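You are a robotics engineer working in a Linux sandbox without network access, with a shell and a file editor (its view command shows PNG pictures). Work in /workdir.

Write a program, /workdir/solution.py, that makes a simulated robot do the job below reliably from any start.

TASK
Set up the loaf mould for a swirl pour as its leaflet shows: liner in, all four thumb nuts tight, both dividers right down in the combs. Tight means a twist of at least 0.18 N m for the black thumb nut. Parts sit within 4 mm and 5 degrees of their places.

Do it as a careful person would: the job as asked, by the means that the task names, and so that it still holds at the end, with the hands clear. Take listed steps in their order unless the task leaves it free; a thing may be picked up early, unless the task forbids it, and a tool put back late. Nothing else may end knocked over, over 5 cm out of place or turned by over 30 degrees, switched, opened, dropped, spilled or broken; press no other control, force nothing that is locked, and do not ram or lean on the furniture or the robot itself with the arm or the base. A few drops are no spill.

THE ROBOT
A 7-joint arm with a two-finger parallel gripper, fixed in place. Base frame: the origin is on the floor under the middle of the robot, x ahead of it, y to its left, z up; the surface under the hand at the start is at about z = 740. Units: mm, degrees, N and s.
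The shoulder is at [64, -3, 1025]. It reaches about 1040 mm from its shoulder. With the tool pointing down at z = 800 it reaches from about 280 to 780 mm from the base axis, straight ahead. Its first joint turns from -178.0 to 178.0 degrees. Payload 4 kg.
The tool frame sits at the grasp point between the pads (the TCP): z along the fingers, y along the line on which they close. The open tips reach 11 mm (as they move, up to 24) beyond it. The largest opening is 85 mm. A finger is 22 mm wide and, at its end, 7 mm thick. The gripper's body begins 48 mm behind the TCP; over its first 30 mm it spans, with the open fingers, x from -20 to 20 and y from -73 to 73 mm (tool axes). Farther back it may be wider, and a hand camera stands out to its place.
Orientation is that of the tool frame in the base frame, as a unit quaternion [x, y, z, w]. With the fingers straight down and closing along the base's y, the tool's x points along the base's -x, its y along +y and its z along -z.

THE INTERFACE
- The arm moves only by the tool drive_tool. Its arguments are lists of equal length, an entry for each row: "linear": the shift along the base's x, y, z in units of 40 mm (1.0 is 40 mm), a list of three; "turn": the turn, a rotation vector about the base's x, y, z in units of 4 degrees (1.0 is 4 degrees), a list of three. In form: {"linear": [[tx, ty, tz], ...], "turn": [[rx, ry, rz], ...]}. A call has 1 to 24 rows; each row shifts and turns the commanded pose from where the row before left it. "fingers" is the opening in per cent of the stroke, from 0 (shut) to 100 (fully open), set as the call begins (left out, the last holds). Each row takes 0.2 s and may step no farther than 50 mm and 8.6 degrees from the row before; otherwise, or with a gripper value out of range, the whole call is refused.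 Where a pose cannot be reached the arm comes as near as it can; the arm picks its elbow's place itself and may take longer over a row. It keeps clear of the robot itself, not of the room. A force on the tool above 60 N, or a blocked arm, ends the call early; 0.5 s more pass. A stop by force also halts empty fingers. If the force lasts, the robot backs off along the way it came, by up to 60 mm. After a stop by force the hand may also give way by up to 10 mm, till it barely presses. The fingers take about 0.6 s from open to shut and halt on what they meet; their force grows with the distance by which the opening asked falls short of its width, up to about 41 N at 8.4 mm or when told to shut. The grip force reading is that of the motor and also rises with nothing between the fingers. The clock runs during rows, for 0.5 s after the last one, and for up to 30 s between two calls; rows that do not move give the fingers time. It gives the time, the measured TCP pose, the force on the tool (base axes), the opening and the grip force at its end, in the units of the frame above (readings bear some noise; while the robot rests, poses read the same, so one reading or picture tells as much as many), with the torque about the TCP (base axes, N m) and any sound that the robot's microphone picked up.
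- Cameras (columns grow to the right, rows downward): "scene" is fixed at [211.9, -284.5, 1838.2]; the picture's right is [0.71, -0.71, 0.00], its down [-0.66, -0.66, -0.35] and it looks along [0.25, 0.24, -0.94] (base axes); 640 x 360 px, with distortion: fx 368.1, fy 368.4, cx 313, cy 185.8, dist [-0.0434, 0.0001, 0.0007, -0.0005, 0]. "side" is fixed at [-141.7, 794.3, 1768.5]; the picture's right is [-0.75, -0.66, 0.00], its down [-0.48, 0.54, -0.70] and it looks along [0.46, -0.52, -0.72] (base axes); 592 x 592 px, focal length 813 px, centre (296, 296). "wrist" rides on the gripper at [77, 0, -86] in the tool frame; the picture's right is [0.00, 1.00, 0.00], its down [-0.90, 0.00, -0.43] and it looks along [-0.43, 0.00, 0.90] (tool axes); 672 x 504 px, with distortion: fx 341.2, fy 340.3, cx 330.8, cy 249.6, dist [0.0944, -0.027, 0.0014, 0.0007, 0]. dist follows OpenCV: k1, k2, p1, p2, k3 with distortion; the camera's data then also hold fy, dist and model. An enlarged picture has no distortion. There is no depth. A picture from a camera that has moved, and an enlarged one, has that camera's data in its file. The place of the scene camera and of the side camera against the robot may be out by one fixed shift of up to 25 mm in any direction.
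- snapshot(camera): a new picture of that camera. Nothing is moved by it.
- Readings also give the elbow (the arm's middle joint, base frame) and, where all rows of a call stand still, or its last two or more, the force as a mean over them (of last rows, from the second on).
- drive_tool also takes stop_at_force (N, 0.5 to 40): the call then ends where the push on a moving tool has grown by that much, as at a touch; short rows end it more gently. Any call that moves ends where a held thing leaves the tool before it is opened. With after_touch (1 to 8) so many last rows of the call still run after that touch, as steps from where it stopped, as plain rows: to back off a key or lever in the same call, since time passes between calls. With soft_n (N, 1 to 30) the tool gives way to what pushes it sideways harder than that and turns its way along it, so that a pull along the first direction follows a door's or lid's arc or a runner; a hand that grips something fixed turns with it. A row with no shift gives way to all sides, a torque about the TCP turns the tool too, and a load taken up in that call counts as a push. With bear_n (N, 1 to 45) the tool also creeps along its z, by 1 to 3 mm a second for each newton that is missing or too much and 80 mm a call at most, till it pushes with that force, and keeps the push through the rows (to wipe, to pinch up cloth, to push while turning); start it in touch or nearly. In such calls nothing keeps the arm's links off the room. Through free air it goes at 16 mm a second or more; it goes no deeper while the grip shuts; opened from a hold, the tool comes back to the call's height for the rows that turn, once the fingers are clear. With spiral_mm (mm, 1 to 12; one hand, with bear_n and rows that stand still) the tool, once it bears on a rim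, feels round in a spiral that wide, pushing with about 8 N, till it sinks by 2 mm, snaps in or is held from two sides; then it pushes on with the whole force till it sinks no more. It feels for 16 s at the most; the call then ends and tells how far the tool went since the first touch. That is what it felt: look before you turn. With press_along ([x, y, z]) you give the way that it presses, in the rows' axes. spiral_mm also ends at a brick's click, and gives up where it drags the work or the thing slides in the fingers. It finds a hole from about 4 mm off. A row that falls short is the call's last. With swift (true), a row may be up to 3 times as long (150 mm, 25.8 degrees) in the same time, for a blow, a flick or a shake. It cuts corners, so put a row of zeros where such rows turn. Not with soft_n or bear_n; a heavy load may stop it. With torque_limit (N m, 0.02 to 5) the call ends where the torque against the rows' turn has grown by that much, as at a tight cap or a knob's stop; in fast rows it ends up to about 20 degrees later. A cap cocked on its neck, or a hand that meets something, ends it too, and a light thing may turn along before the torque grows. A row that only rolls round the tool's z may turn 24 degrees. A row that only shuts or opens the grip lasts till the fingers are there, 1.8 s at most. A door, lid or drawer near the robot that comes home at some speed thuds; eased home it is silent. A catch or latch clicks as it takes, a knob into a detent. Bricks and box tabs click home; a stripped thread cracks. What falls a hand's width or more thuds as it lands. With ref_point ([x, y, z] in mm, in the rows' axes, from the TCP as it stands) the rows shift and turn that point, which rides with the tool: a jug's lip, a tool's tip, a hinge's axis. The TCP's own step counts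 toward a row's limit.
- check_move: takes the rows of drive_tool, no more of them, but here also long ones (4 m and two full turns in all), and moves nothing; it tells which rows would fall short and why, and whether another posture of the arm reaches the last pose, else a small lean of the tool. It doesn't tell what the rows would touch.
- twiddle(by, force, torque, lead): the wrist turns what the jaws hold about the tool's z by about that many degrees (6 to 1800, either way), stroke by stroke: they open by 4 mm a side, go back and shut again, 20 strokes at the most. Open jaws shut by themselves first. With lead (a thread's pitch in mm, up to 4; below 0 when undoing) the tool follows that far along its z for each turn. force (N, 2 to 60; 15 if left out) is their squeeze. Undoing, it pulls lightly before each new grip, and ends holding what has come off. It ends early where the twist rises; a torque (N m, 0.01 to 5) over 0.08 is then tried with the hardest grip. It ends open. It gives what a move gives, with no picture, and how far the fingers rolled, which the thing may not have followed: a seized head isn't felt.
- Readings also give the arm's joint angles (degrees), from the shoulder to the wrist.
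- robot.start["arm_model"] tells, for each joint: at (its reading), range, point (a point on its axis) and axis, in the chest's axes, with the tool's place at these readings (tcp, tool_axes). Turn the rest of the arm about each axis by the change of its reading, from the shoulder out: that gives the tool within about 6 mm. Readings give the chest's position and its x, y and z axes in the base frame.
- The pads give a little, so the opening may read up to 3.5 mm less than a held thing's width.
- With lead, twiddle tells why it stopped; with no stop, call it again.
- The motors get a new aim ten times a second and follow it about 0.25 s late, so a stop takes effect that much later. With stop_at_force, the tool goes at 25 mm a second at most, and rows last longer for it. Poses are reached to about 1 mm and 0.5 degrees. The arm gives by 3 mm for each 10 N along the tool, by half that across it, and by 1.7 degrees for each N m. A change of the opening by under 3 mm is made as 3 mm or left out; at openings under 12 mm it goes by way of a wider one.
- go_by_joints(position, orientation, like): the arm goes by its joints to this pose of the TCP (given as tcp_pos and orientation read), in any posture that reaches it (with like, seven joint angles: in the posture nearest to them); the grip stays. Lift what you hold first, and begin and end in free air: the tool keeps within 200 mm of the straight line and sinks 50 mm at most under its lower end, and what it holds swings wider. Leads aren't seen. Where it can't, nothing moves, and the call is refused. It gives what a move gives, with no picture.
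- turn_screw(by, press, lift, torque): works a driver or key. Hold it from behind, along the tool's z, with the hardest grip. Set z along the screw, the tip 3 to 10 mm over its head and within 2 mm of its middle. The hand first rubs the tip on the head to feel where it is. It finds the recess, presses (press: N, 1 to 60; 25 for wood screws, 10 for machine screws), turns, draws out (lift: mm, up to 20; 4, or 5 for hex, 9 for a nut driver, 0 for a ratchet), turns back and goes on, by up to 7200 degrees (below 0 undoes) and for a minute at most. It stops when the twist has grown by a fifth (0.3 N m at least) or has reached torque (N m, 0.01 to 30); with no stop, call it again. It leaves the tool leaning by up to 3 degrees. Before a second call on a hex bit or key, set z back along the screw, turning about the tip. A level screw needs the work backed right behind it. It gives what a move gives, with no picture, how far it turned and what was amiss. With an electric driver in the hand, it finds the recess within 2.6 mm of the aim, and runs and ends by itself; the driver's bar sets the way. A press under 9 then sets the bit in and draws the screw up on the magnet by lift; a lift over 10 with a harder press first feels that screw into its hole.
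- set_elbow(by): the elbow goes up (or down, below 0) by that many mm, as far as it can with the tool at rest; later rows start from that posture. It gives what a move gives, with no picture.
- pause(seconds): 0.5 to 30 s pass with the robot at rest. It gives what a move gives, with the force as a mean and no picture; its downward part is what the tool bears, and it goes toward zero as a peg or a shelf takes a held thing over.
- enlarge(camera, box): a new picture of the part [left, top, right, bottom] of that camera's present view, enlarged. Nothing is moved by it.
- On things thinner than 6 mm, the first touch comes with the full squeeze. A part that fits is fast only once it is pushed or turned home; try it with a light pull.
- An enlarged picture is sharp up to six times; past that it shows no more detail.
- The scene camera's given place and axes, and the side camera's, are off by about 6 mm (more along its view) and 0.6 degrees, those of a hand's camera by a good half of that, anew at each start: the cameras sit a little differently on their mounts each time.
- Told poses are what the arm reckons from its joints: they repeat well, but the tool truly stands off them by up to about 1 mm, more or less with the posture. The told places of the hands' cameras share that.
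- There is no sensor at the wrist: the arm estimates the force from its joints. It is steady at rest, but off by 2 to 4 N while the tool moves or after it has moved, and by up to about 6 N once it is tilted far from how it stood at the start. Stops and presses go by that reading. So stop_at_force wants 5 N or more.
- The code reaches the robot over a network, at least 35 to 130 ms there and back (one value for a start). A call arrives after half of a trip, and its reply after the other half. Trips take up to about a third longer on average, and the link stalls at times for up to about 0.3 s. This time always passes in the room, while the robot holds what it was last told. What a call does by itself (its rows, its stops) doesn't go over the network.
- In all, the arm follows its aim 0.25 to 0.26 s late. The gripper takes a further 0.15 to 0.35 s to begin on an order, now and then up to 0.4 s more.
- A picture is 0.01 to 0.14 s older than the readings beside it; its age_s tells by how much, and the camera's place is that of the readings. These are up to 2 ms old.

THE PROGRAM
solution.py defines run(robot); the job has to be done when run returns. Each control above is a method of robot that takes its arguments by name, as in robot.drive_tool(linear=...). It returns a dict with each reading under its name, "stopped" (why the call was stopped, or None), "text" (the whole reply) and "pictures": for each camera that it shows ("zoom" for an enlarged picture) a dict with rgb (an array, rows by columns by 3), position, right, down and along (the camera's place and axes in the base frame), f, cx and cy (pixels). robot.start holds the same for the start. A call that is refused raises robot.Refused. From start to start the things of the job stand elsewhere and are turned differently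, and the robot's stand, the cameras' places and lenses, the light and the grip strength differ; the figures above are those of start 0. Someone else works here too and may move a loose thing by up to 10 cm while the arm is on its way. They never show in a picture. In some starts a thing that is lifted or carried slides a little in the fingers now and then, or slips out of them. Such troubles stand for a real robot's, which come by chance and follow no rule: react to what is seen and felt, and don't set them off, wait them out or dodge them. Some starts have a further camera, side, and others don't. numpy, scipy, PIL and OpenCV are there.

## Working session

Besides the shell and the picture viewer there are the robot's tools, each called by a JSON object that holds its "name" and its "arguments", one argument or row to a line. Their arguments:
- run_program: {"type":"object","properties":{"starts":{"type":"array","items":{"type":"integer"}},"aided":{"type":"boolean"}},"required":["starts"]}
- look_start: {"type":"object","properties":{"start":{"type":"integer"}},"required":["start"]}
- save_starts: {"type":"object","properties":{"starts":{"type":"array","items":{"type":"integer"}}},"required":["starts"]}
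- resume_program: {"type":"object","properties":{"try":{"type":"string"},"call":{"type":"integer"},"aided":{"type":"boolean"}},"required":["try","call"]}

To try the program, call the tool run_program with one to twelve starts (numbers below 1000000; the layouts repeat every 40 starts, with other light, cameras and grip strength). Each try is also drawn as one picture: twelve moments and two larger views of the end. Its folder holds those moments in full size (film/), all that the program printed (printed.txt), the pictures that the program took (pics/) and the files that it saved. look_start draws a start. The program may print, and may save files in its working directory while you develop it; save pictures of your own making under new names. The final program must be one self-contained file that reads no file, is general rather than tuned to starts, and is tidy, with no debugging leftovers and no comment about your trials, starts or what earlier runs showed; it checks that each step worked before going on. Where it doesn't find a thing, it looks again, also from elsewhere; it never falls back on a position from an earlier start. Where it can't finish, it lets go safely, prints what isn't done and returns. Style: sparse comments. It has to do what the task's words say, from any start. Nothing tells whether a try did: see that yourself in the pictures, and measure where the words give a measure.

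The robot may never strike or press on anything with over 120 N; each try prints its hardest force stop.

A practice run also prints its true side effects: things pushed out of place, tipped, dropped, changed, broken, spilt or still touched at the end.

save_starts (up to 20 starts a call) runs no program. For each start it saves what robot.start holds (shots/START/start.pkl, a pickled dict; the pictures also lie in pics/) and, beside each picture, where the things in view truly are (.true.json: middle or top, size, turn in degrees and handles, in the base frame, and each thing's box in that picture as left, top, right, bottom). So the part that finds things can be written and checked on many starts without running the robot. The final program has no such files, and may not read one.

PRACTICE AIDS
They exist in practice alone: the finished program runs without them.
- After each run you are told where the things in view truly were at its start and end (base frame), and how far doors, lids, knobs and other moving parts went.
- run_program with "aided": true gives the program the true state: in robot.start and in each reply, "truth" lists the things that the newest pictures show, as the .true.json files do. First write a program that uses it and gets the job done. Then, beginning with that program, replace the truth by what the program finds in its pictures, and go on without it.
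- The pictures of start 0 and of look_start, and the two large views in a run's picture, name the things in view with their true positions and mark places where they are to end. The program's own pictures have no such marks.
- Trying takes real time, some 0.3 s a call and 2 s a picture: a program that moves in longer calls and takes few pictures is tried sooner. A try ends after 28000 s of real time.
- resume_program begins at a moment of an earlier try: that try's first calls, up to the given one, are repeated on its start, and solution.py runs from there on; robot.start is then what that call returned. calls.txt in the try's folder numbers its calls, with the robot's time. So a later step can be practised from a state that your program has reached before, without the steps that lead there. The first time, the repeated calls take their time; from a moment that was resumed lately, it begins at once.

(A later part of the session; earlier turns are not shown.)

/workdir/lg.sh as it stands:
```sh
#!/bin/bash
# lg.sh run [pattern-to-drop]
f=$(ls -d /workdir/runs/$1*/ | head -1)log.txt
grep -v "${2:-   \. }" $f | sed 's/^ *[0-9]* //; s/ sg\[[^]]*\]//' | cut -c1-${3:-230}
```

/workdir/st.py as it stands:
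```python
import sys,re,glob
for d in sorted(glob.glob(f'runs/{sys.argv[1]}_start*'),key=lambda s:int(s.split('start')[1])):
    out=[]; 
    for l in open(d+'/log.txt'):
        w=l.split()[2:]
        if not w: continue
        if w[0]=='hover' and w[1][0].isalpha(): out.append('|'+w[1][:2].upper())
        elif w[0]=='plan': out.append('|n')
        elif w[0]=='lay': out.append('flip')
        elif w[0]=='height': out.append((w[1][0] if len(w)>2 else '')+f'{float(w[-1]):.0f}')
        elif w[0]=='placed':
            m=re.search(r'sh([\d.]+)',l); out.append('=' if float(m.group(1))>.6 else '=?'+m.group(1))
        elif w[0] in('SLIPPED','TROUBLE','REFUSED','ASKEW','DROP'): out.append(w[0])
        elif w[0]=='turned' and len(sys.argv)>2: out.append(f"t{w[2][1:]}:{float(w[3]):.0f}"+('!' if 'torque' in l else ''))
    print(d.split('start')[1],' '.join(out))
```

{"name": "run_program", "arguments": {
  "starts": [61,62,64,66,68,70,72,74,76,78],
  "aided": true
}}

```text
start 61: the program ran to its end; ended at 181 s after 125 calls; force stops 0; side effects: none; picture: runs/030_start61/film.png
truly, at the start (base frame, mm): grooved mould base middle [457.0, -34.0, 798.0], turned -87.0 degrees; purple mould liner middle [461.0, -278.0, 787.0], turned -87.0 degrees; long mould wall middle [515.0, 402.0, 789.0], turned -7.0 degrees; short mould wall middle [427.0, 218.0, 785.0], turned -97.0 degrees; red comb clamp middle [384.0, -379.0, 758.0], turned -87.0 degrees; swirl divider middle [503.0, 307.0, 801.0], turned -7.0 degrees; long mould wall middle [509.0, 352.0, 789.0], turned -7.0 degrees; short mould wall middle [556.0, 203.0, 785.0], turned -97.0 degrees; red comb clamp middle [549.0, -371.0, 758.0], turned -87.0 degrees; swirl divider middle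 [498.0, 262.0, 801.0], turned -7.0 degrees; black thumb nut middle [383.0, -513.0, 747.0], turned 29.0 degrees; black thumb nut middle [443.0, -477.0, 758.0], turned -158.0 degrees; black thumb nut middle [509.0, -437.0, 758.0], turned -87.0 degrees; black thumb nut middle [591.0, -493.0, 753.0], turned 1.0 degrees; fittings board middle [465.0, -353.0, 745.0], turned -87.0 degrees; carton leaflet middle [791.0, -250.0, 873.0], turned -90.0 degrees
truly, at the end (base frame, mm): grooved mould base middle [457.0, -34.0, 798.0], turned -87.0 degrees; purple mould liner middle [461.0, -273.0, 787.0], turned -89.0 degrees; long mould wall middle [515.0, 402.0, 789.0], turned -7.0 degrees; short mould wall middle [645.0, 5.0, 746.0], turned 116.0 degrees; red comb clamp middle [400.0, -277.0, 799.0], turned -90.0 degrees; swirl divider middle [503.0, 307.0, 801.0], turned -7.0 degrees; long mould wall middle [433.0, 51.0, 798.0], turned -72.0 degrees; short mould wall middle [556.0, 203.0, 785.0], turned -97.0 degrees; red comb clamp middle [549.0, -370.0, 758.0], turned -87.0 degrees; swirl divider middle [498.0, 262.0, 801.0], turned -7.0 degrees; black thumb nut middle [383.0, -513.0, 747.0], turned 29.0 degrees; black thumb nut middle [442.0, -476.0, 758.0], turned -158.0 degrees; black thumb nut middle [508.0, -436.0, 758.0], turned -87.0 degrees; black thumb nut middle [591.0, -493.0, 753.0], turned 1.0 degrees; slotted parts board middle [503.0, 305.0, 753.0], turned -97.0 degrees

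start 62: the program ran to its end; ended at 392 s after 231 calls; force stops 0; side effects: none; picture: runs/030_start62/film.png
truly, at the start (base frame, mm): grooved mould base middle [534.0, -120.0, 798.0], turned -93.0 degrees; purple mould liner middle [541.0, -365.0, 787.0], turned -89.0 degrees; long mould wall middle [523.0, 304.0, 789.0], turned 5.0 degrees; short mould wall middle [474.0, 107.0, 785.0], turned -85.0 degrees; red comb clamp middle [460.0, -464.0, 758.0], turned -89.0 degrees; swirl divider middle [530.0, 208.0, 801.0], turned 5.0 degrees; long mould wall middle [527.0, 254.0, 789.0], turned 5.0 degrees; short mould wall middle [603.0, 117.0, 785.0], turned -85.0 degrees; red comb clamp middle [675.0, -542.0, 758.0], turned 179.0 degrees; swirl divider middle [534.0, 163.0, 801.0], turned 5.0 degrees; black thumb nut middle [401.0, -565.0, 758.0], turned -139.0 degrees; black thumb nut middle [487.0, -528.0, 758.0], turned -45.0 degrees; black thumb nut middle [563.0, -524.0, 758.0], turned 21.0 degrees; black thumb nut middle [614.0, -530.0, 758.0], turned -11.0 degrees; slotted parts board middle [531.0, 207.0, 753.0], turned -85.0 degrees
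truly, at the end (base frame, mm): grooved mould base middle [559.0, -123.0, 798.0], turned -95.0 degrees; purple mould liner middle [541.0, -365.0, 787.0], turned -89.0 degrees; long mould wall middle [527.0, 281.0, 769.0], turned 5.0 degrees; short mould wall middle [474.0, 117.0, 785.0], turned -85.0 degrees; red comb clamp middle [460.0, -464.0, 758.0], turned -89.0 degrees; swirl divider middle [531.0, 214.0, 801.0], turned 5.0 degrees; long mould wall middle [598.0, -127.0, 790.0], turned 85.0 degrees; short mould wall middle [603.0, 128.0, 785.0], turned -85.0 degrees; red comb clamp middle [675.0, -542.0, 758.0], turned 179.0 degrees; swirl divider middle [534.0, 169.0, 801.0], turned 5.0 degrees; black thumb nut middle [401.0, -565.0, 758.0], turned -139.0 degrees; black thumb nut middle [487.0, -528.0, 758.0], turned -45.0 degrees; black thumb nut middle [563.0, -524.0, 758.0], turned 21.0 degrees; black thumb nut middle [614.0, -530.0, 758.0], turned -11.0 degrees; slotted parts board middle [530.0, 217.0, 753.0], turned -85.0 degrees; loaf mould leaflet middle [867.0, 184.0, 873.0], turned -98.0 degrees
Trouble('the long wall does not stay in its place')

start 64: the program ran to its end; ended at 254 s after 173 calls; force stops 0; side effects: none; picture: runs/030_start64/film.png
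truly, at the start (base frame, mm): grooved mould base middle [560.0, -65.0, 798.0], turned -82.0 degrees; purple mould liner middle [561.0, -322.0, 787.0], turned -92.0 degrees; long mould wall middle [550.0, 359.0, 789.0], turned -2.0 degrees; short mould wall middle [478.0, 168.0, 785.0], turned -92.0 degrees; red comb clamp middle [475.0, -417.0, 758.0], turned -92.0 degrees; swirl divider middle [546.0, 263.0, 801.0], turned -2.0 degrees; long mould wall middle [548.0, 309.0, 789.0], turned -2.0 degrees; short mould wall middle [608.0, 164.0, 785.0], turned -92.0 degrees; red comb clamp middle [641.0, -422.0, 758.0], turned -92.0 degrees; swirl divider middle [545.0, 218.0, 801.0], turned -2.0 degrees; black thumb nut middle [408.0, -514.0, 758.0], turned 97.0 degrees; black thumb nut middle [521.0, -492.0, 758.0], turned -2.0 degrees; black thumb nut middle [605.0, -494.0, 758.0], turned 120.0 degrees; black thumb nut middle [695.0, -511.0, 758.0], turned 20.0 degrees; slotted parts board middle [546.0, 261.0, 753.0], turned -92.0 degrees
truly, at the end (base frame, mm): grooved mould base middle [560.0, -65.0, 798.0], turned -82.0 degrees; purple mould liner middle [553.0, -269.0, 793.0], turned -106.0 degrees; long mould wall middle [530.0, -69.0, 793.0], turned -82.0 degrees; short mould wall middle [478.0, 163.0, 786.0], turned -92.0 degrees; red comb clamp middle [475.0, -416.0, 758.0], turned -92.0 degrees; swirl divider middle [546.0, 263.0, 801.0], turned -2.0 degrees; long mould wall middle [599.0, -60.0, 790.0], turned 98.0 degrees; short mould wall middle [608.0, 164.0, 785.0], turned -92.0 degrees; red comb clamp middle [641.0, -422.0, 758.0], turned -92.0 degrees; swirl divider middle [498.0, 139.0, 825.0], turned -18.0 degrees; black thumb nut middle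 [408.0, -514.0, 758.0], turned 97.0 degrees; black thumb nut middle [521.0, -492.0, 758.0], turned -2.0 degrees; black thumb nut middle [605.0, -494.0, 758.0], turned 120.0 degrees; black thumb nut middle [695.0, -511.0, 758.0], turned 20.0 degrees; slotted parts board middle [546.0, 261.0, 753.0], turned -92.0 degrees; loaf mould leaflet middle [865.0, 172.0, 873.0], turned -85.0 degrees

start 66: the program ran to its end; ended at 307 s after 223 calls; force stops 0; side effects: none; picture: runs/030_start66/film.png
truly, at the start (base frame, mm): grooved mould base middle [504.0, -131.0, 798.0], turned -96.0 degrees; purple mould liner middle [502.0, -375.0, 787.0], turned -90.0 degrees; long mould wall middle [518.0, 299.0, 789.0], turned -6.0 degrees; short mould wall middle [434.0, 114.0, 785.0], turned -96.0 degrees; red comb clamp middle [419.0, -473.0, 758.0], turned -90.0 degrees; swirl divider middle [509.0, 204.0, 801.0], turned -6.0 degrees; long mould wall middle [513.0, 250.0, 789.0], turned -6.0 degrees; short mould wall middle [563.0, 101.0, 785.0], turned -96.0 degrees; red comb clamp middle [585.0, -473.0, 758.0], turned -90.0 degrees; swirl divider middle [504.0, 159.0, 801.0], turned -6.0 degrees; black thumb nut middle [397.0, -547.0, 758.0], turned 0.0 degrees; black thumb nut middle [458.0, -553.0, 758.0], turned 134.0 degrees; black thumb nut middle [560.0, -587.0, 750.0], turned -7.0 degrees; black thumb nut middle [582.0, -537.0, 758.0], turned 88.0 degrees; fittings board middle [502.0, -450.0, 745.0], turned -90.0 degrees
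truly, at the end (base frame, mm): grooved mould base middle [504.0, -131.0, 798.0], turned -96.0 degrees; purple mould liner middle [506.0, -131.0, 798.0], turned 174.0 degrees; long mould wall middle [460.0, -126.0, 791.0], turned -96.0 degrees; short mould wall middle [518.0, -9.0, 797.0], turned -98.0 degrees; red comb clamp middle [419.0, -473.0, 758.0], turned -90.0 degrees; swirl divider middle [509.0, 206.0, 801.0], turned -5.0 degrees; long mould wall middle [548.0, -137.0, 791.0], turned 84.0 degrees; short mould wall middle [564.0, 104.0, 785.0], turned -96.0 degrees; red comb clamp middle [585.0, -473.0, 758.0], turned -90.0 degrees; swirl divider middle [372.0, -45.0, 741.0], turned -100.0 degrees; black thumb nut middle [397.0, -547.0, 758.0], turned 0.0 degrees; black thumb nut middle [458.0, -553.0, 758.0], turned 134.0 degrees; black thumb nut middle [560.0, -587.0, 750.0], turned -7.0 degrees; black thumb nut middle [582.0, -537.0, 758.0], turned 88.0 degrees; slotted parts board middle [509.0, 204.0, 753.0], turned -95.0 degrees

start 68: the program ran to its end; ended at 182 s after 125 calls; force stops 0; side effects: none; picture: runs/030_start68/film.png
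truly, at the start (base frame, mm): grooved mould base middle [517.0, -177.0, 798.0], turned -91.0 degrees; purple mould liner middle [481.0, -439.0, 787.0], turned -87.0 degrees; long mould wall middle [477.0, 240.0, 789.0], turned 3.0 degrees; short mould wall middle [423.0, 43.0, 785.0], turned -87.0 degrees; red comb clamp middle [404.0, -541.0, 758.0], turned -87.0 degrees; swirl divider middle [482.0, 143.0, 801.0], turned 3.0 degrees; long mould wall middle [479.0, 190.0, 789.0], turned 3.0 degrees; short mould wall middle [553.0, 51.0, 785.0], turned -87.0 degrees; red comb clamp middle [569.0, -532.0, 758.0], turned -87.0 degrees; swirl divider middle [485.0, 99.0, 801.0], turned 3.0 degrees; black thumb nut middle [346.0, -602.0, 758.0], turned 52.0 degrees; black thumb nut middle [456.0, -613.0, 758.0], turned 3.0 degrees; black thumb nut middle [504.0, -605.0, 758.0], turned -80.0 degrees; black thumb nut middle [647.0, -620.0, 758.0], turned 50.0 degrees; slotted parts board middle [482.0, 142.0, 753.0], turned -87.0 degrees; loaf mould leaflet middle [810.0, 60.0, 873.0], turned -93.0 degrees
truly, at the end (base frame, mm): grooved mould base middle [517.0, -177.0, 798.0], turned -91.0 degrees; purple mould liner middle [481.0, -374.0, 793.0], turned -106.0 degrees; long mould wall middle [456.0, -11.0, 844.0], turned -51.0 degrees; short mould wall middle [420.0, 37.0, 786.0], turned -87.0 degrees; red comb clamp middle [404.0, -541.0, 758.0], turned -87.0 degrees; swirl divider middle [482.0, 139.0, 801.0], turned 3.0 degrees; long mould wall middle [520.0, 35.0, 802.0], turned -20.0 degrees; short mould wall middle [553.0, 56.0, 786.0], turned -87.0 degrees; red comb clamp middle [569.0, -532.0, 758.0], turned -87.0 degrees; swirl divider middle [485.0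, 100.0, 801.0], turned 3.0 degrees; black thumb nut middle [346.0, -602.0, 758.0], turned 52.0 degrees; black thumb nut middle [456.0, -613.0, 758.0], turned 3.0 degrees; black thumb nut middle [504.0, -605.0, 758.0], turned -80.0 degrees; black thumb nut middle [647.0, -620.0, 758.0], turned 50.0 degrees; slotted parts board middle [482.0, 142.0, 753.0], turned -87.0 degrees

start 70: the program ran to its end; ended at 468 s after 323 calls; force stops 0; side effects: none; picture: runs/030_start70/film.png
truly, at the start (base frame, mm): grooved mould base middle [451.0, -76.0, 798.0], turned -93.0 degrees; purple mould liner middle [503.0, -310.0, 787.0], turned -94.0 degrees; long mould wall middle [505.0, 353.0, 789.0], turned -7.0 degrees; short mould wall middle [417.0, 169.0, 785.0], turned -97.0 degrees; red comb clamp middle [347.0, -423.0, 758.0], turned -88.0 degrees; swirl divider middle [493.0, 257.0, 801.0], turned -7.0 degrees; long mould wall middle [499.0, 303.0, 789.0], turned -7.0 degrees; short mould wall middle [546.0, 153.0, 785.0], turned -97.0 degrees; red comb clamp middle [513.0, -417.0, 758.0], turned -88.0 degrees; swirl divider middle [488.0, 213.0, 801.0], turned -7.0 degrees; black thumb nut middle [335.0, -490.0, 758.0], turned 177.0 degrees; black thumb nut middle [395.0, -533.0, 750.0], turned -76.0 degrees; black thumb nut middle [460.0, -530.0, 752.0], turned 134.0 degrees; black thumb nut middle [538.0, -490.0, 758.0], turned 2.0 degrees; fittings board middle [429.0, -397.0, 745.0], turned -88.0 degrees; carton leaflet middle [791.0, -300.0, 873.0], turned -90.0 degrees
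truly, at the end (base frame, mm): grooved mould base middle [451.0, -76.0, 798.0], turned -93.0 degrees; purple mould liner middle [451.0, -78.0, 796.0], turned 177.0 degrees; long mould wall middle [412.0, -75.0, 790.0], turned -93.0 degrees; short mould wall middle [445.0, -200.0, 794.0], turned -93.0 degrees; red comb clamp middle [416.0, -136.0, 840.0], turned -92.0 degrees; swirl divider middle [493.0, 258.0, 801.0], turned -7.0 degrees; long mould wall middle [493.0, -79.0, 791.0], turned 87.0 degrees; short mould wall middle [459.0, 46.0, 794.0], turned -93.0 degrees; red comb clamp middle [513.0, -417.0, 758.0], turned -88.0 degrees; swirl divider middle [423.0, 76.0, 833.0], turned -35.0 degrees; black thumb nut middle [335.0, -490.0, 758.0], turned 177.0 degrees; black thumb nut middle [395.0, -533.0, 750.0], turned -76.0 degrees; black thumb nut middle [460.0, -530.0, 752.0], turned 134.0 degrees; black thumb nut middle [538.0, -490.0, 758.0], turned 2.0 degrees; slotted parts board middle [493.0, 256.0, 753.0], turned -97.0 degrees

start 72: the program ran to its end; ended at 164 s after 95 calls; force stops 0; side effects: none; picture: runs/030_start72/film.png
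truly, at the start (base frame, mm): grooved mould base middle [619.0, -40.0, 798.0], turned -87.0 degrees; purple mould liner middle [637.0, -273.0, 787.0], turned -91.0 degrees; long mould wall middle [648.0, 398.0, 789.0], turned -6.0 degrees; short mould wall middle [562.0, 214.0, 785.0], turned -96.0 degrees; red comb clamp middle [519.0, -373.0, 758.0], turned -90.0 degrees; swirl divider middle [637.0, 303.0, 801.0], turned -6.0 degrees; long mould wall middle [642.0, 349.0, 789.0], turned -6.0 degrees; short mould wall middle [691.0, 199.0, 785.0], turned -96.0 degrees; red comb clamp middle [685.0, -373.0, 758.0], turned -90.0 degrees; swirl divider middle [632.0, 258.0, 801.0], turned -6.0 degrees; black thumb nut middle [514.0, -452.0, 758.0], turned 150.0 degrees; black thumb nut middle [573.0, -484.0, 752.0], turned 20.0 degrees; black thumb nut middle [655.0, -446.0, 758.0], turned -142.0 degrees; black thumb nut middle [722.0, -485.0, 750.0], turned -145.0 degrees
truly, at the end (base frame, mm): grooved mould base middle [619.0, -40.0, 798.0], turned -87.0 degrees; purple mould liner middle [637.0, -273.0, 787.0], turned -91.0 degrees; long mould wall middle [661.0, 436.0, 790.0], turned -9.0 degrees; short mould wall middle [568.0, 254.0, 786.0], turned -99.0 degrees; red comb clamp middle [519.0, -373.0, 758.0], turned -90.0 degrees; swirl divider middle [645.0, 336.0, 801.0], turned -9.0 degrees; long mould wall middle [659.0, -38.0, 790.0], turned 93.0 degrees; short mould wall middle [696.0, 234.0, 786.0], turned -99.0 degrees; red comb clamp middle [685.0, -373.0, 758.0], turned -90.0 degrees; swirl divider middle [639.0, 289.0, 801.0], turned -9.0 degrees; black thumb nut middle [514.0, -452.0, 758.0], turned 150.0 degrees; black thumb nut middle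 [573.0, -484.0, 752.0], turned 20.0 degrees; black thumb nut middle [655.0, -446.0, 758.0], turned -142.0 degrees; black thumb nut middle [722.0, -485.0, 750.0], turned -145.0 degrees; slotted parts board middle [645.0, 333.0, 753.0], turned -99.0 degrees
Trouble('the long wall is out of reach')

start 74: the program ran to its end; ended at 195 s after 125 calls; force stops 0; side effects: none; picture: runs/030_start74/film.png
truly, at the start (base frame, mm): grooved mould base middle [515.0, -149.0, 798.0], turned -90.0 degrees; purple mould liner middle [483.0, -379.0, 787.0], turned 89.0 degrees; long mould wall middle [553.0, 287.0, 789.0], turned 2.0 degrees; short mould wall middle [494.0, 92.0, 785.0], turned -88.0 degrees; red comb clamp middle [425.0, -474.0, 758.0], turned 104.0 degrees; swirl divider middle [556.0, 190.0, 801.0], turned 2.0 degrees; long mould wall middle [555.0, 237.0, 789.0], turned 2.0 degrees; short mould wall middle [624.0, 96.0, 785.0], turned -88.0 degrees; red comb clamp middle [607.0, -492.0, 758.0], turned -91.0 degrees; swirl divider middle [557.0, 145.0, 801.0], turned 2.0 degrees; black thumb nut middle [379.0, -571.0, 758.0], turned 43.0 degrees; black thumb nut middle [467.0, -555.0, 758.0], turned -175.0 degrees; black thumb nut middle [577.0, -569.0, 758.0], turned 137.0 degrees; black thumb nut middle [655.0, -557.0, 758.0], turned 149.0 degrees; slotted parts board middle [556.0, 189.0, 753.0], turned -88.0 degrees; carton leaflet middle [841.0, -350.0, 873.0], turned -90.0 degrees
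truly, at the end (base frame, mm): grooved mould base middle [515.0, -149.0, 798.0], turned -90.0 degrees; purple mould liner middle [484.0, -373.0, 787.0], turned 87.0 degrees; long mould wall middle [553.0, 287.0, 789.0], turned 2.0 degrees; short mould wall middle [515.0, -7.0, 795.0], turned -94.0 degrees; red comb clamp middle [524.0, -90.0, 820.0], turned -76.0 degrees; swirl divider middle [556.0, 190.0, 801.0], turned 2.0 degrees; long mould wall middle [493.0, -72.0, 799.0], turned -69.0 degrees; short mould wall middle [624.0, 96.0, 785.0], turned -88.0 degrees; red comb clamp middle [607.0, -491.0, 758.0], turned -91.0 degrees; swirl divider middle [557.0, 146.0, 801.0], turned 2.0 degrees; black thumb nut middle [379.0, -570.0, 758.0], turned 43.0 degrees; black thumb nut middle [467.0, -554.0, 758.0], turned -176.0 degrees; black thumb nut middle [577.0, -568.0, 758.0], turned 136.0 degrees; black thumb nut middle [655.0, -556.0, 758.0], turned 149.0 degrees; slotted parts board middle [556.0, 189.0, 753.0], turned -88.0 degrees

start 76: the program ran to its end; ended at 218 s after 148 calls; force stops 0; side effects: none; picture: runs/030_start76/film.png
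truly, at the start (base frame, mm): grooved mould base middle [420.0, -81.0, 798.0], turned -91.0 degrees; purple mould liner middle [411.0, -323.0, 787.0], turned -87.0 degrees; long mould wall middle [395.0, 350.0, 789.0], turned 10.0 degrees; short mould wall middle [364.0, 149.0, 785.0], turned -80.0 degrees; red comb clamp middle [333.0, -424.0, 758.0], turned -87.0 degrees; swirl divider middle [411.0, 255.0, 801.0], turned 10.0 degrees; long mould wall middle [404.0, 301.0, 789.0], turned 10.0 degrees; short mould wall middle [492.0, 171.0, 785.0], turned -80.0 degrees; red comb clamp middle [499.0, -416.0, 758.0], turned -87.0 degrees; swirl divider middle [419.0, 211.0, 801.0], turned 10.0 degrees; black thumb nut middle [266.0, -525.0, 758.0], turned -13.0 degrees; black thumb nut middle [401.0, -533.0, 750.0], turned 24.0 degrees; black thumb nut middle [455.0, -493.0, 758.0], turned 3.0 degrees; black thumb nut middle [524.0, -504.0, 758.0], turned 118.0 degrees; slotted parts board middle [412.0, 253.0, 753.0], turned -80.0 degrees; loaf mould leaflet middle [722.0, 169.0, 873.0], turned -92.0 degrees
truly, at the end (base frame, mm): grooved mould base middle [420.0, -81.0, 798.0], turned -91.0 degrees; purple mould liner middle [411.0, -323.0, 787.0], turned -87.0 degrees; long mould wall middle [394.0, 369.0, 813.0], turned 9.0 degrees; short mould wall middle [347.0, 191.0, 786.0], turned -85.0 degrees; red comb clamp middle [333.0, -424.0, 758.0], turned -87.0 degrees; swirl divider middle [404.0, 284.0, 801.0], turned 5.0 degrees; long mould wall middle [395.0, 365.0, 769.0], turned 5.0 degrees; short mould wall middle [477.0, 196.0, 785.0], turned -85.0 degrees; red comb clamp middle [499.0, -416.0, 758.0], turned -87.0 degrees; swirl divider middle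 [407.0, 244.0, 801.0], turned 5.0 degrees; black thumb nut middle [266.0, -525.0, 758.0], turned -13.0 degrees; black thumb nut middle [401.0, -533.0, 750.0], turned 24.0 degrees; black thumb nut middle [455.0, -493.0, 758.0], turned 3.0 degrees; black thumb nut middle [524.0, -504.0, 758.0], turned 118.0 degrees; fittings board middle [415.0, -398.0, 745.0], turned -87.0 degrees
Trouble('no long wall in sight')

start 78: the program ran to its end; ended at 321 s after 227 calls; force stops 0; side effects: none; picture: runs/030_start78/film.png
truly, at the start (base frame, mm): grooved mould base middle [584.0, -71.0, 798.0], turned -90.0 degrees; purple mould liner middle [619.0, -327.0, 787.0], turned -94.0 degrees; long mould wall middle [598.0, 353.0, 789.0], turned -7.0 degrees; short mould wall middle [511.0, 169.0, 785.0], turned -97.0 degrees; red comb clamp middle [530.0, -420.0, 758.0], turned -94.0 degrees; swirl divider middle [587.0, 257.0, 801.0], turned -7.0 degrees; long mould wall middle [592.0, 303.0, 789.0], turned -7.0 degrees; short mould wall middle [640.0, 153.0, 785.0], turned -97.0 degrees; red comb clamp middle [695.0, -430.0, 758.0], turned -94.0 degrees; swirl divider middle [581.0, 212.0, 801.0], turned -7.0 degrees; black thumb nut middle [507.0, -516.0, 758.0], turned 62.0 degrees; black thumb nut middle [573.0, -497.0, 758.0], turned -4.0 degrees; black thumb nut middle [655.0, -490.0, 758.0], turned 17.0 degrees; black thumb nut middle [741.0, -490.0, 758.0], turned 129.0 degrees; slotted parts board middle [586.0, 255.0, 753.0], turned -97.0 degrees; fittings board middle [614.0, -402.0, 745.0], turned -94.0 degrees
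truly, at the end (base frame, mm): grooved mould base middle [584.0, -71.0, 798.0], turned -90.0 degrees; purple mould liner middle [583.0, -181.0, 796.0], turned 180.0 degrees; long mould wall middle [540.0, -72.0, 791.0], turned -90.0 degrees; short mould wall middle [593.0, 103.0, 768.0], turned -97.0 degrees; red comb clamp middle [530.0, -420.0, 758.0], turned -94.0 degrees; swirl divider middle [587.0, 257.0, 801.0], turned -7.0 degrees; long mould wall middle [628.0, -71.0, 791.0], turned 90.0 degrees; short mould wall middle [640.0, 153.0, 785.0], turned -98.0 degrees; red comb clamp middle [695.0, -430.0, 758.0], turned -94.0 degrees; swirl divider middle [547.0, 66.0, 832.0], turned -58.0 degrees; black thumb nut middle [507.0, -516.0, 758.0], turned 62.0 degrees; black thumb nut middle [573.0, -497.0, 758.0], turned -4.0 degrees; black thumb nut middle [655.0, -490.0, 758.0], turned 17.0 degrees; black thumb nut middle [741.0, -491.0, 758.0], turned 129.0 degrees; slotted parts board middle [586.0, 256.0, 753.0], turned -97.0 degrees
```

```bash
cd /workdir && python3 st.py 030; for s in 72 76; do echo == $s; ./lg.sh 030_start$s NOTHING 200 | sed 's/  */ /g' | awk '/hover long/{f=1} f' | grep -v "cand\|SAVE\|go_by\|mould" | head -$([ $s = 72 ] && echo 60 || echo 24) | tail -24 | cut -c1-200; done
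```

```text
61 |LO DROP |CO DROP |SH DROP
62 |LO 10 s6 s5 p5 = |LO ASKEW |LO ASKEW |LO 24 s17 s16 ASKEW |LO 16 s15 ASKEW TROUBLE
64 |LO 2 p2 = |LO DROP |LI DROP |DI DROP
66 |LO 1 = |LO -0 = |SH DROP |LI DROP |DI DROP
68 |LO DROP |LI DROP |LO DROP
70 |LO 4 p1 = |LO 3 p3 = |SH SLIPPED |SH -0 = |SH 0 = |LI 9 = |CO DROP |DI DROP
72 |LO |LO 1 = TROUBLE
74 |LO DROP |CO DROP |SH DROP
76 |LO ASKEW |LO |LO |LO ASKEW TROUBLE
78 |LO 1 = |LO 1 = |SH DROP |LI DROP |DI DROP
== 72
#57 . drive 13 [ 18.73 -169.84 -3.5 ] {} t 114.4 p 661.0 -82.2 958.7 F 0.2 -0.2 -1.3 M -0.15 0.08 -0.03 g 11.9 42.0 j 13 51 52 57 -38 87 -58
#60 . drive 1 [2.62 7.15 0.01] {'stop_at_force': 10} t 116.5 p 664.1 -75.4 958.4 F 0.8 -0.4 -1.9 M -0.14 0.15 0.04 g 11.9 41.9 j 13 51 52 56 -38 87 -59
#63 . drive 1 [ -5.43 -13.75 0.6 ] {'stop_at_force': 10} t 118.9 p 658.4 -89.3 959.7 F 1.4 0.7 -2.0 M -0.24 0.27 0.2 g 11.9 41.8 j 12 50 52 57 -38 87 -58
#65 size long wall grip [-46.17 0.03 -2.39][ -2.47 1.52 179.82] 0.77/0.77/273 TRUTH [-0.3 -0.3 0.1] tilt 0/1.8 yaw 93.0
#66 . drive 1 [-19.78 4.39 -1.28] {} t 124.1 p 638.5 -84.1 958.0 F -1.1 -0.5 -1.0 M -0.06 -0.23 -0.08 g 11.9 42.1 j 14 47 52 64 -38 84 -55
#67 . drive 24 [ 0.17 -0.39 -94.21] {'stop_at_force': 8} t 129.5 p 638.7 -85.0 864.4 F 0.5 -0.8 -0.8 M 0.04 0.05 0.19 g 11.9 41.5 j 14 53 50 73 -42 72 -50
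#68 . drive 9 [ 0.04 0.36 -35.93] {'stop_at_force': 8} t 131.9 p 638.7 -83.0 839.0 F -1.2 0.0 1.1 M 0.0 -0.13 0.02 g 11.9 41.6 j 15 54 49 75 -43 69 -50 stopped in row 9: the force on the tool ch
#68 ledge 0.16614206060840786
#69 . drive 1 [ 0.03 -1.62 6.01] {} t 132.7 p 638.1 -85.8 844.8 F 0.7 1.8 -1.2 M -0.22 0.12 0.13 g 11.9 42.3 j 14 54 49 74 -42 70 -50
#70 . drive 1 [22.6 2.3 0.21] {'stop_at_force': 12} t 134.4 p 660.4 -83.5 845.1 F -0.1 0.9 -1.0 M -0.19 0.23 0.02 g 11.9 41.8 j 13 56 48 68 -42 72 -52
#73 . drive 1 [2.56 7.17 0.21] {'stop_at_force': 10} t 136.6 p 663.1 -76.8 845.7 F -0.9 1.1 -1.8 M -0.32 -0.06 -0.01 g 11.9 42.4 j 13 56 48 68 -42 72 -53
#76 . drive 1 [ -5.12 -14.08 -0.62] {'stop_at_force': 10} t 138.9 p 658.2 -90.8 844.8 F -2.2 -0.7 -2.9 M -0.21 -0.21 0.12 g 11.9 42.3 j 12 56 48 69 -42 72 -52
#78 size long wall grip [-46.76 0.17 -1.85][ -2.49 0.26 179.74] 0.85/0.76/234 TRUTH [-1.1 0.1 -1.4] tilt 1/1.1 yaw 93.0
#78 REL [-6.68 2.58 14.41][-0.94 0.5 -0.11]
#79 . drive 1 [ 2.34 6.81 -2.83] {} t 144.5 p 660.3 -83.6 841.4 F -2.1 0.3 -1.5 M -0.25 -0.25 0.13 g 11.9 41.7 j 12 57 48 67 -42 73 -53
#80 . drive 4 [ 0.24 -0.2 -13.33] {'stop_at_force': 8} t 145.9 p 661.0 -83.6 831.0 F -1.7 0.4 2.4 M -0.24 -0.11 0.09 g 11.9 41.6 j 12 58 47 67 -42 72 -53
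#80 height 0.5071532578781444
#81 . drive 1 [0. 0. 0.] {'fingers': 28.235294117647058} t 148.0 p 661.0 -83.6 830.9 F -0.7 -0.3 -0.6 M -0.01 -0.16 0.17 g 24.0 0.0 j 12 58 47 68 -42 72 -53
#82 . drive 3 [-0.03 -0.55 29.99] {} t 149.2 p 660.5 -85.1 859.2 F -0.7 1.0 0.5 M -0.04 -0.09 0.04 g 24.0 0.0 j 12 56 48 66 -41 75 -54
#83 . drive 4 [64.9 3.67 70.11] {'fingers': 100} t 150.6 p 726.0 -81.4 928.4 F -1.5 -0.8 -1.3 M 0.03 -0.13 0.07 g 85.3 0.0 j 4 61 46 34 -40 94 -66
#86 . drive 5 [-130.23 -7.43 0.15] {'fingers': 100} t 154.2 p 596.3 -89.6 929.5 F 0.9 0.1 -0.2 M 0.16 0.28 0.19 g 85.3 0.0 j 16 44 51 77 -35 76 -51
#88 placed long wall [ 0.01 -0.13 0.28][-0.72 -0.02 0.11] [658.48 -37.05 829.73 y93.06 t0.72] sh1.00/1.00/137 TRUTH [-1. 0. -1.2] tilt 0/0.7 yaw 93.0
#89 . drive 1 [ 0. 0. 30.42] {} t 156.3 p 596.5 -88.4 960.3 F -1.5 -1.0 -0.4 M 0.16 -0.08 0.07 g 85.3 0.0 j 16 43 53 74 -35 80 -52
#95 TROUBLE Trouble('the long wall is out of reach')
== 76
#40 hover long wall [402.22 301.51 829.39 y9.94 t0.26] sh0.96/0.86/74
#41 . drive 2 [ 0.86 0.44 -41.18] {'fingers': 28.235294117647058} t 67.7 p 446.3 307.9 863.5 F -0.9 -0.1 2.1 M 0.08 0.03 0.03 g 23.9 0.1 j 38 36 -1 92 1 52 -29
#42 . drive 1 [ 0.26 0.14 -29.78] {'stop_at_force': 10} t 69.4 p 446.7 308.3 833.6 F -0.8 0.0 2.8 M -0.04 -0.02 0.08 g 23.9 0.1 j 38 38 -1 94 1 48 -29
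#43 . drive 1 [0. 0. 0.] {'fingers': 0.0} t 70.6 p 446.7 308.3 833.6 F -0.7 0.0 2.6 M -0.02 -0.06 0.07 g 12.0 38.8 j 38 38 -1 94 1 48 -29
#44 . drive 3 [ 0. 0. 30.] {} t 71.7 p 446.3 307.9 863.5 F -1.0 -0.1 -1.1 M 0.04 -0.12 0.07 g 12.0 38.4 j 38 36 -1 92 1 52 -29
#45 . drive 14 [ 12.41 -343.42 96.13] {} t 75.2 p 459.1 -35.2 959.3 F -0.8 0.4 1.5 M -0.05 -0.08 0.1 g 12.0 39.1 j -34 23 -39 101 16 62 78
#48 . drive 1 [-3.06 -6.97 -0.05] {'stop_at_force': 10} t 77.1 p 455.9 -42.2 959.6 F -0.3 1.1 -0.6 M -0.06 0.08 0.13 g 12.0 38.8 j -36 22 -39 102 15 62 80
#51 . drive 1 [ 6.06 13.77 0.15] {'stop_at_force': 10} t 79.4 p 461.9 -28.7 959.6 F -0.6 -2.1 0.0 M 0.38 -0.07 0.14 g 12.0 38.5 j -33 23 -39 101 16 62 78
#53 size long wall grip [-37.99 0.41 7.15][ 0.11 17.13 0.35] 0.73/0.75/183 TRUTH [ 7. -2.5 -12.2] tilt 1/16.7 yaw 90.0
#53 ASKEW
#54 . drive 15 [-21.27 335.58 -65.84] {} t 87.2 p 439.9 307.6 894.0 F 0.0 0.2 0.4 M 0.01 0.09 0.08 g 12.0 38.6 j 52 26 9 108 11 33 -43
#55 . drive 17 [ 0.53 -0.92 -65.14] {'stop_at_force': 10} t 90.9 p 439.1 306.2 844.3 F -1.3 0.4 3.8 M 0.05 -0.1 0.13 g 12.0 39.2 j 52 31 9 111 11 25 -44 stopped in row 16: the force on the tool c
#56 . drive 1 [0. 0. 0.] {'fingers': 18.823529411764707} t 92.4 p 440.1 306.7 844.3 F 0.4 0.3 1.5 M 0.08 0.06 0.15 g 16.4 0.1 j 52 31 9 111 11 25 -44
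#57 . drive 1 [0. 0. 0.] {'fingers': 29.88235294117647} t 93.5 p 440.2 306.8 844.1 F 0.2 -0.2 -0.3 M 0.13 -0.05 0.15 g 25.2 0.5 j 52 31 10 111 12 25 -45
#58 . drive 3 [-8.75 -1.44 28.66] {} t 94.7 p 431.3 305.3 872.9 F -0.6 -0.6 -0.6 M 0.12 -0.13 0.14 g 25.2 0.1 j 53 27 9 111 11 29 -44
#59 . drive 3 [ 0. 0. 87.03] {} t 96.0 p 430.9 304.1 960.1 F -0.6 0.0 0.4 M 0.12 -0.15 0.07 g 25.2 0.1 j 52 19 8 103 10 44 -41
#67 . drive 2 [ -0.04 -0.96 -56.81] {} t 106.9 p 436.1 374.5 902.4 F 1.0 0.2 1.7 M 0.06 0.18 0.07 g 25.2 0.1 j 44 37 0 80 0 63 -36
#69 hover long wall [392.18 369.36 829.18 y8.93 t0.18] sh0.96/0.86/74
#70 . drive 2 [ 0.46 1.22 -40.05] {'fingers': 28.235294117647058} t 109.0 p 436.8 375.5 863.2 F 0.6 0.1 2.2 M -0.07 0.14 0.02 g 25.2 0.1 j 44 40 -1 84 0 56 -36
#71 . drive 1 [ -0.24 0.12 -30.05] {'stop_at_force': 10} t 111.1 p 436.4 376.2 839.2 F -1.3 -1.3 3.5 M 0.13 -0.13 0.04 g 25.2 0.0 j 44 42 -1 85 0 53 -36 stopped in row 1: the force on the tool ch
#72 . drive 1 [0. 0. 0.] {'fingers': 28.235294117647058} t 111.9 p 436.4 376.1 839.3 F -1.1 -1.7 3.4 M 0.1 -0.14 0.03 g 25.2 0.3 j 44 42 -1 85 0 53 -36
#73 . drive 3 [ 0.06 -0.06 30. ] {} t 113.0 p 435.8 375.7 869.1 F -0.7 -0.6 0.6 M 0.14 -0.08 0.02 g 25.2 0.1 j 44 40 -1 83 0 57 -36
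#74 . drive 3 [ 0. 0. 90.81] {} t 114.2 p 435.9 375.7 959.8 F -0.4 -0.4 0.7 M 0.16 0.08 0.11 g 25.2 0.1 j 44 34 -1 75 0 71 -36
#82 . drive 2 [ 0.31 -0.64 -56.07] {} t 124.2 p 435.6 375.0 904.5 F -0.1 -0.2 2.2 M 0.08 -0.01 0.09 g 25.2 0.1 j 45 37 0 81 1 62 -37
```

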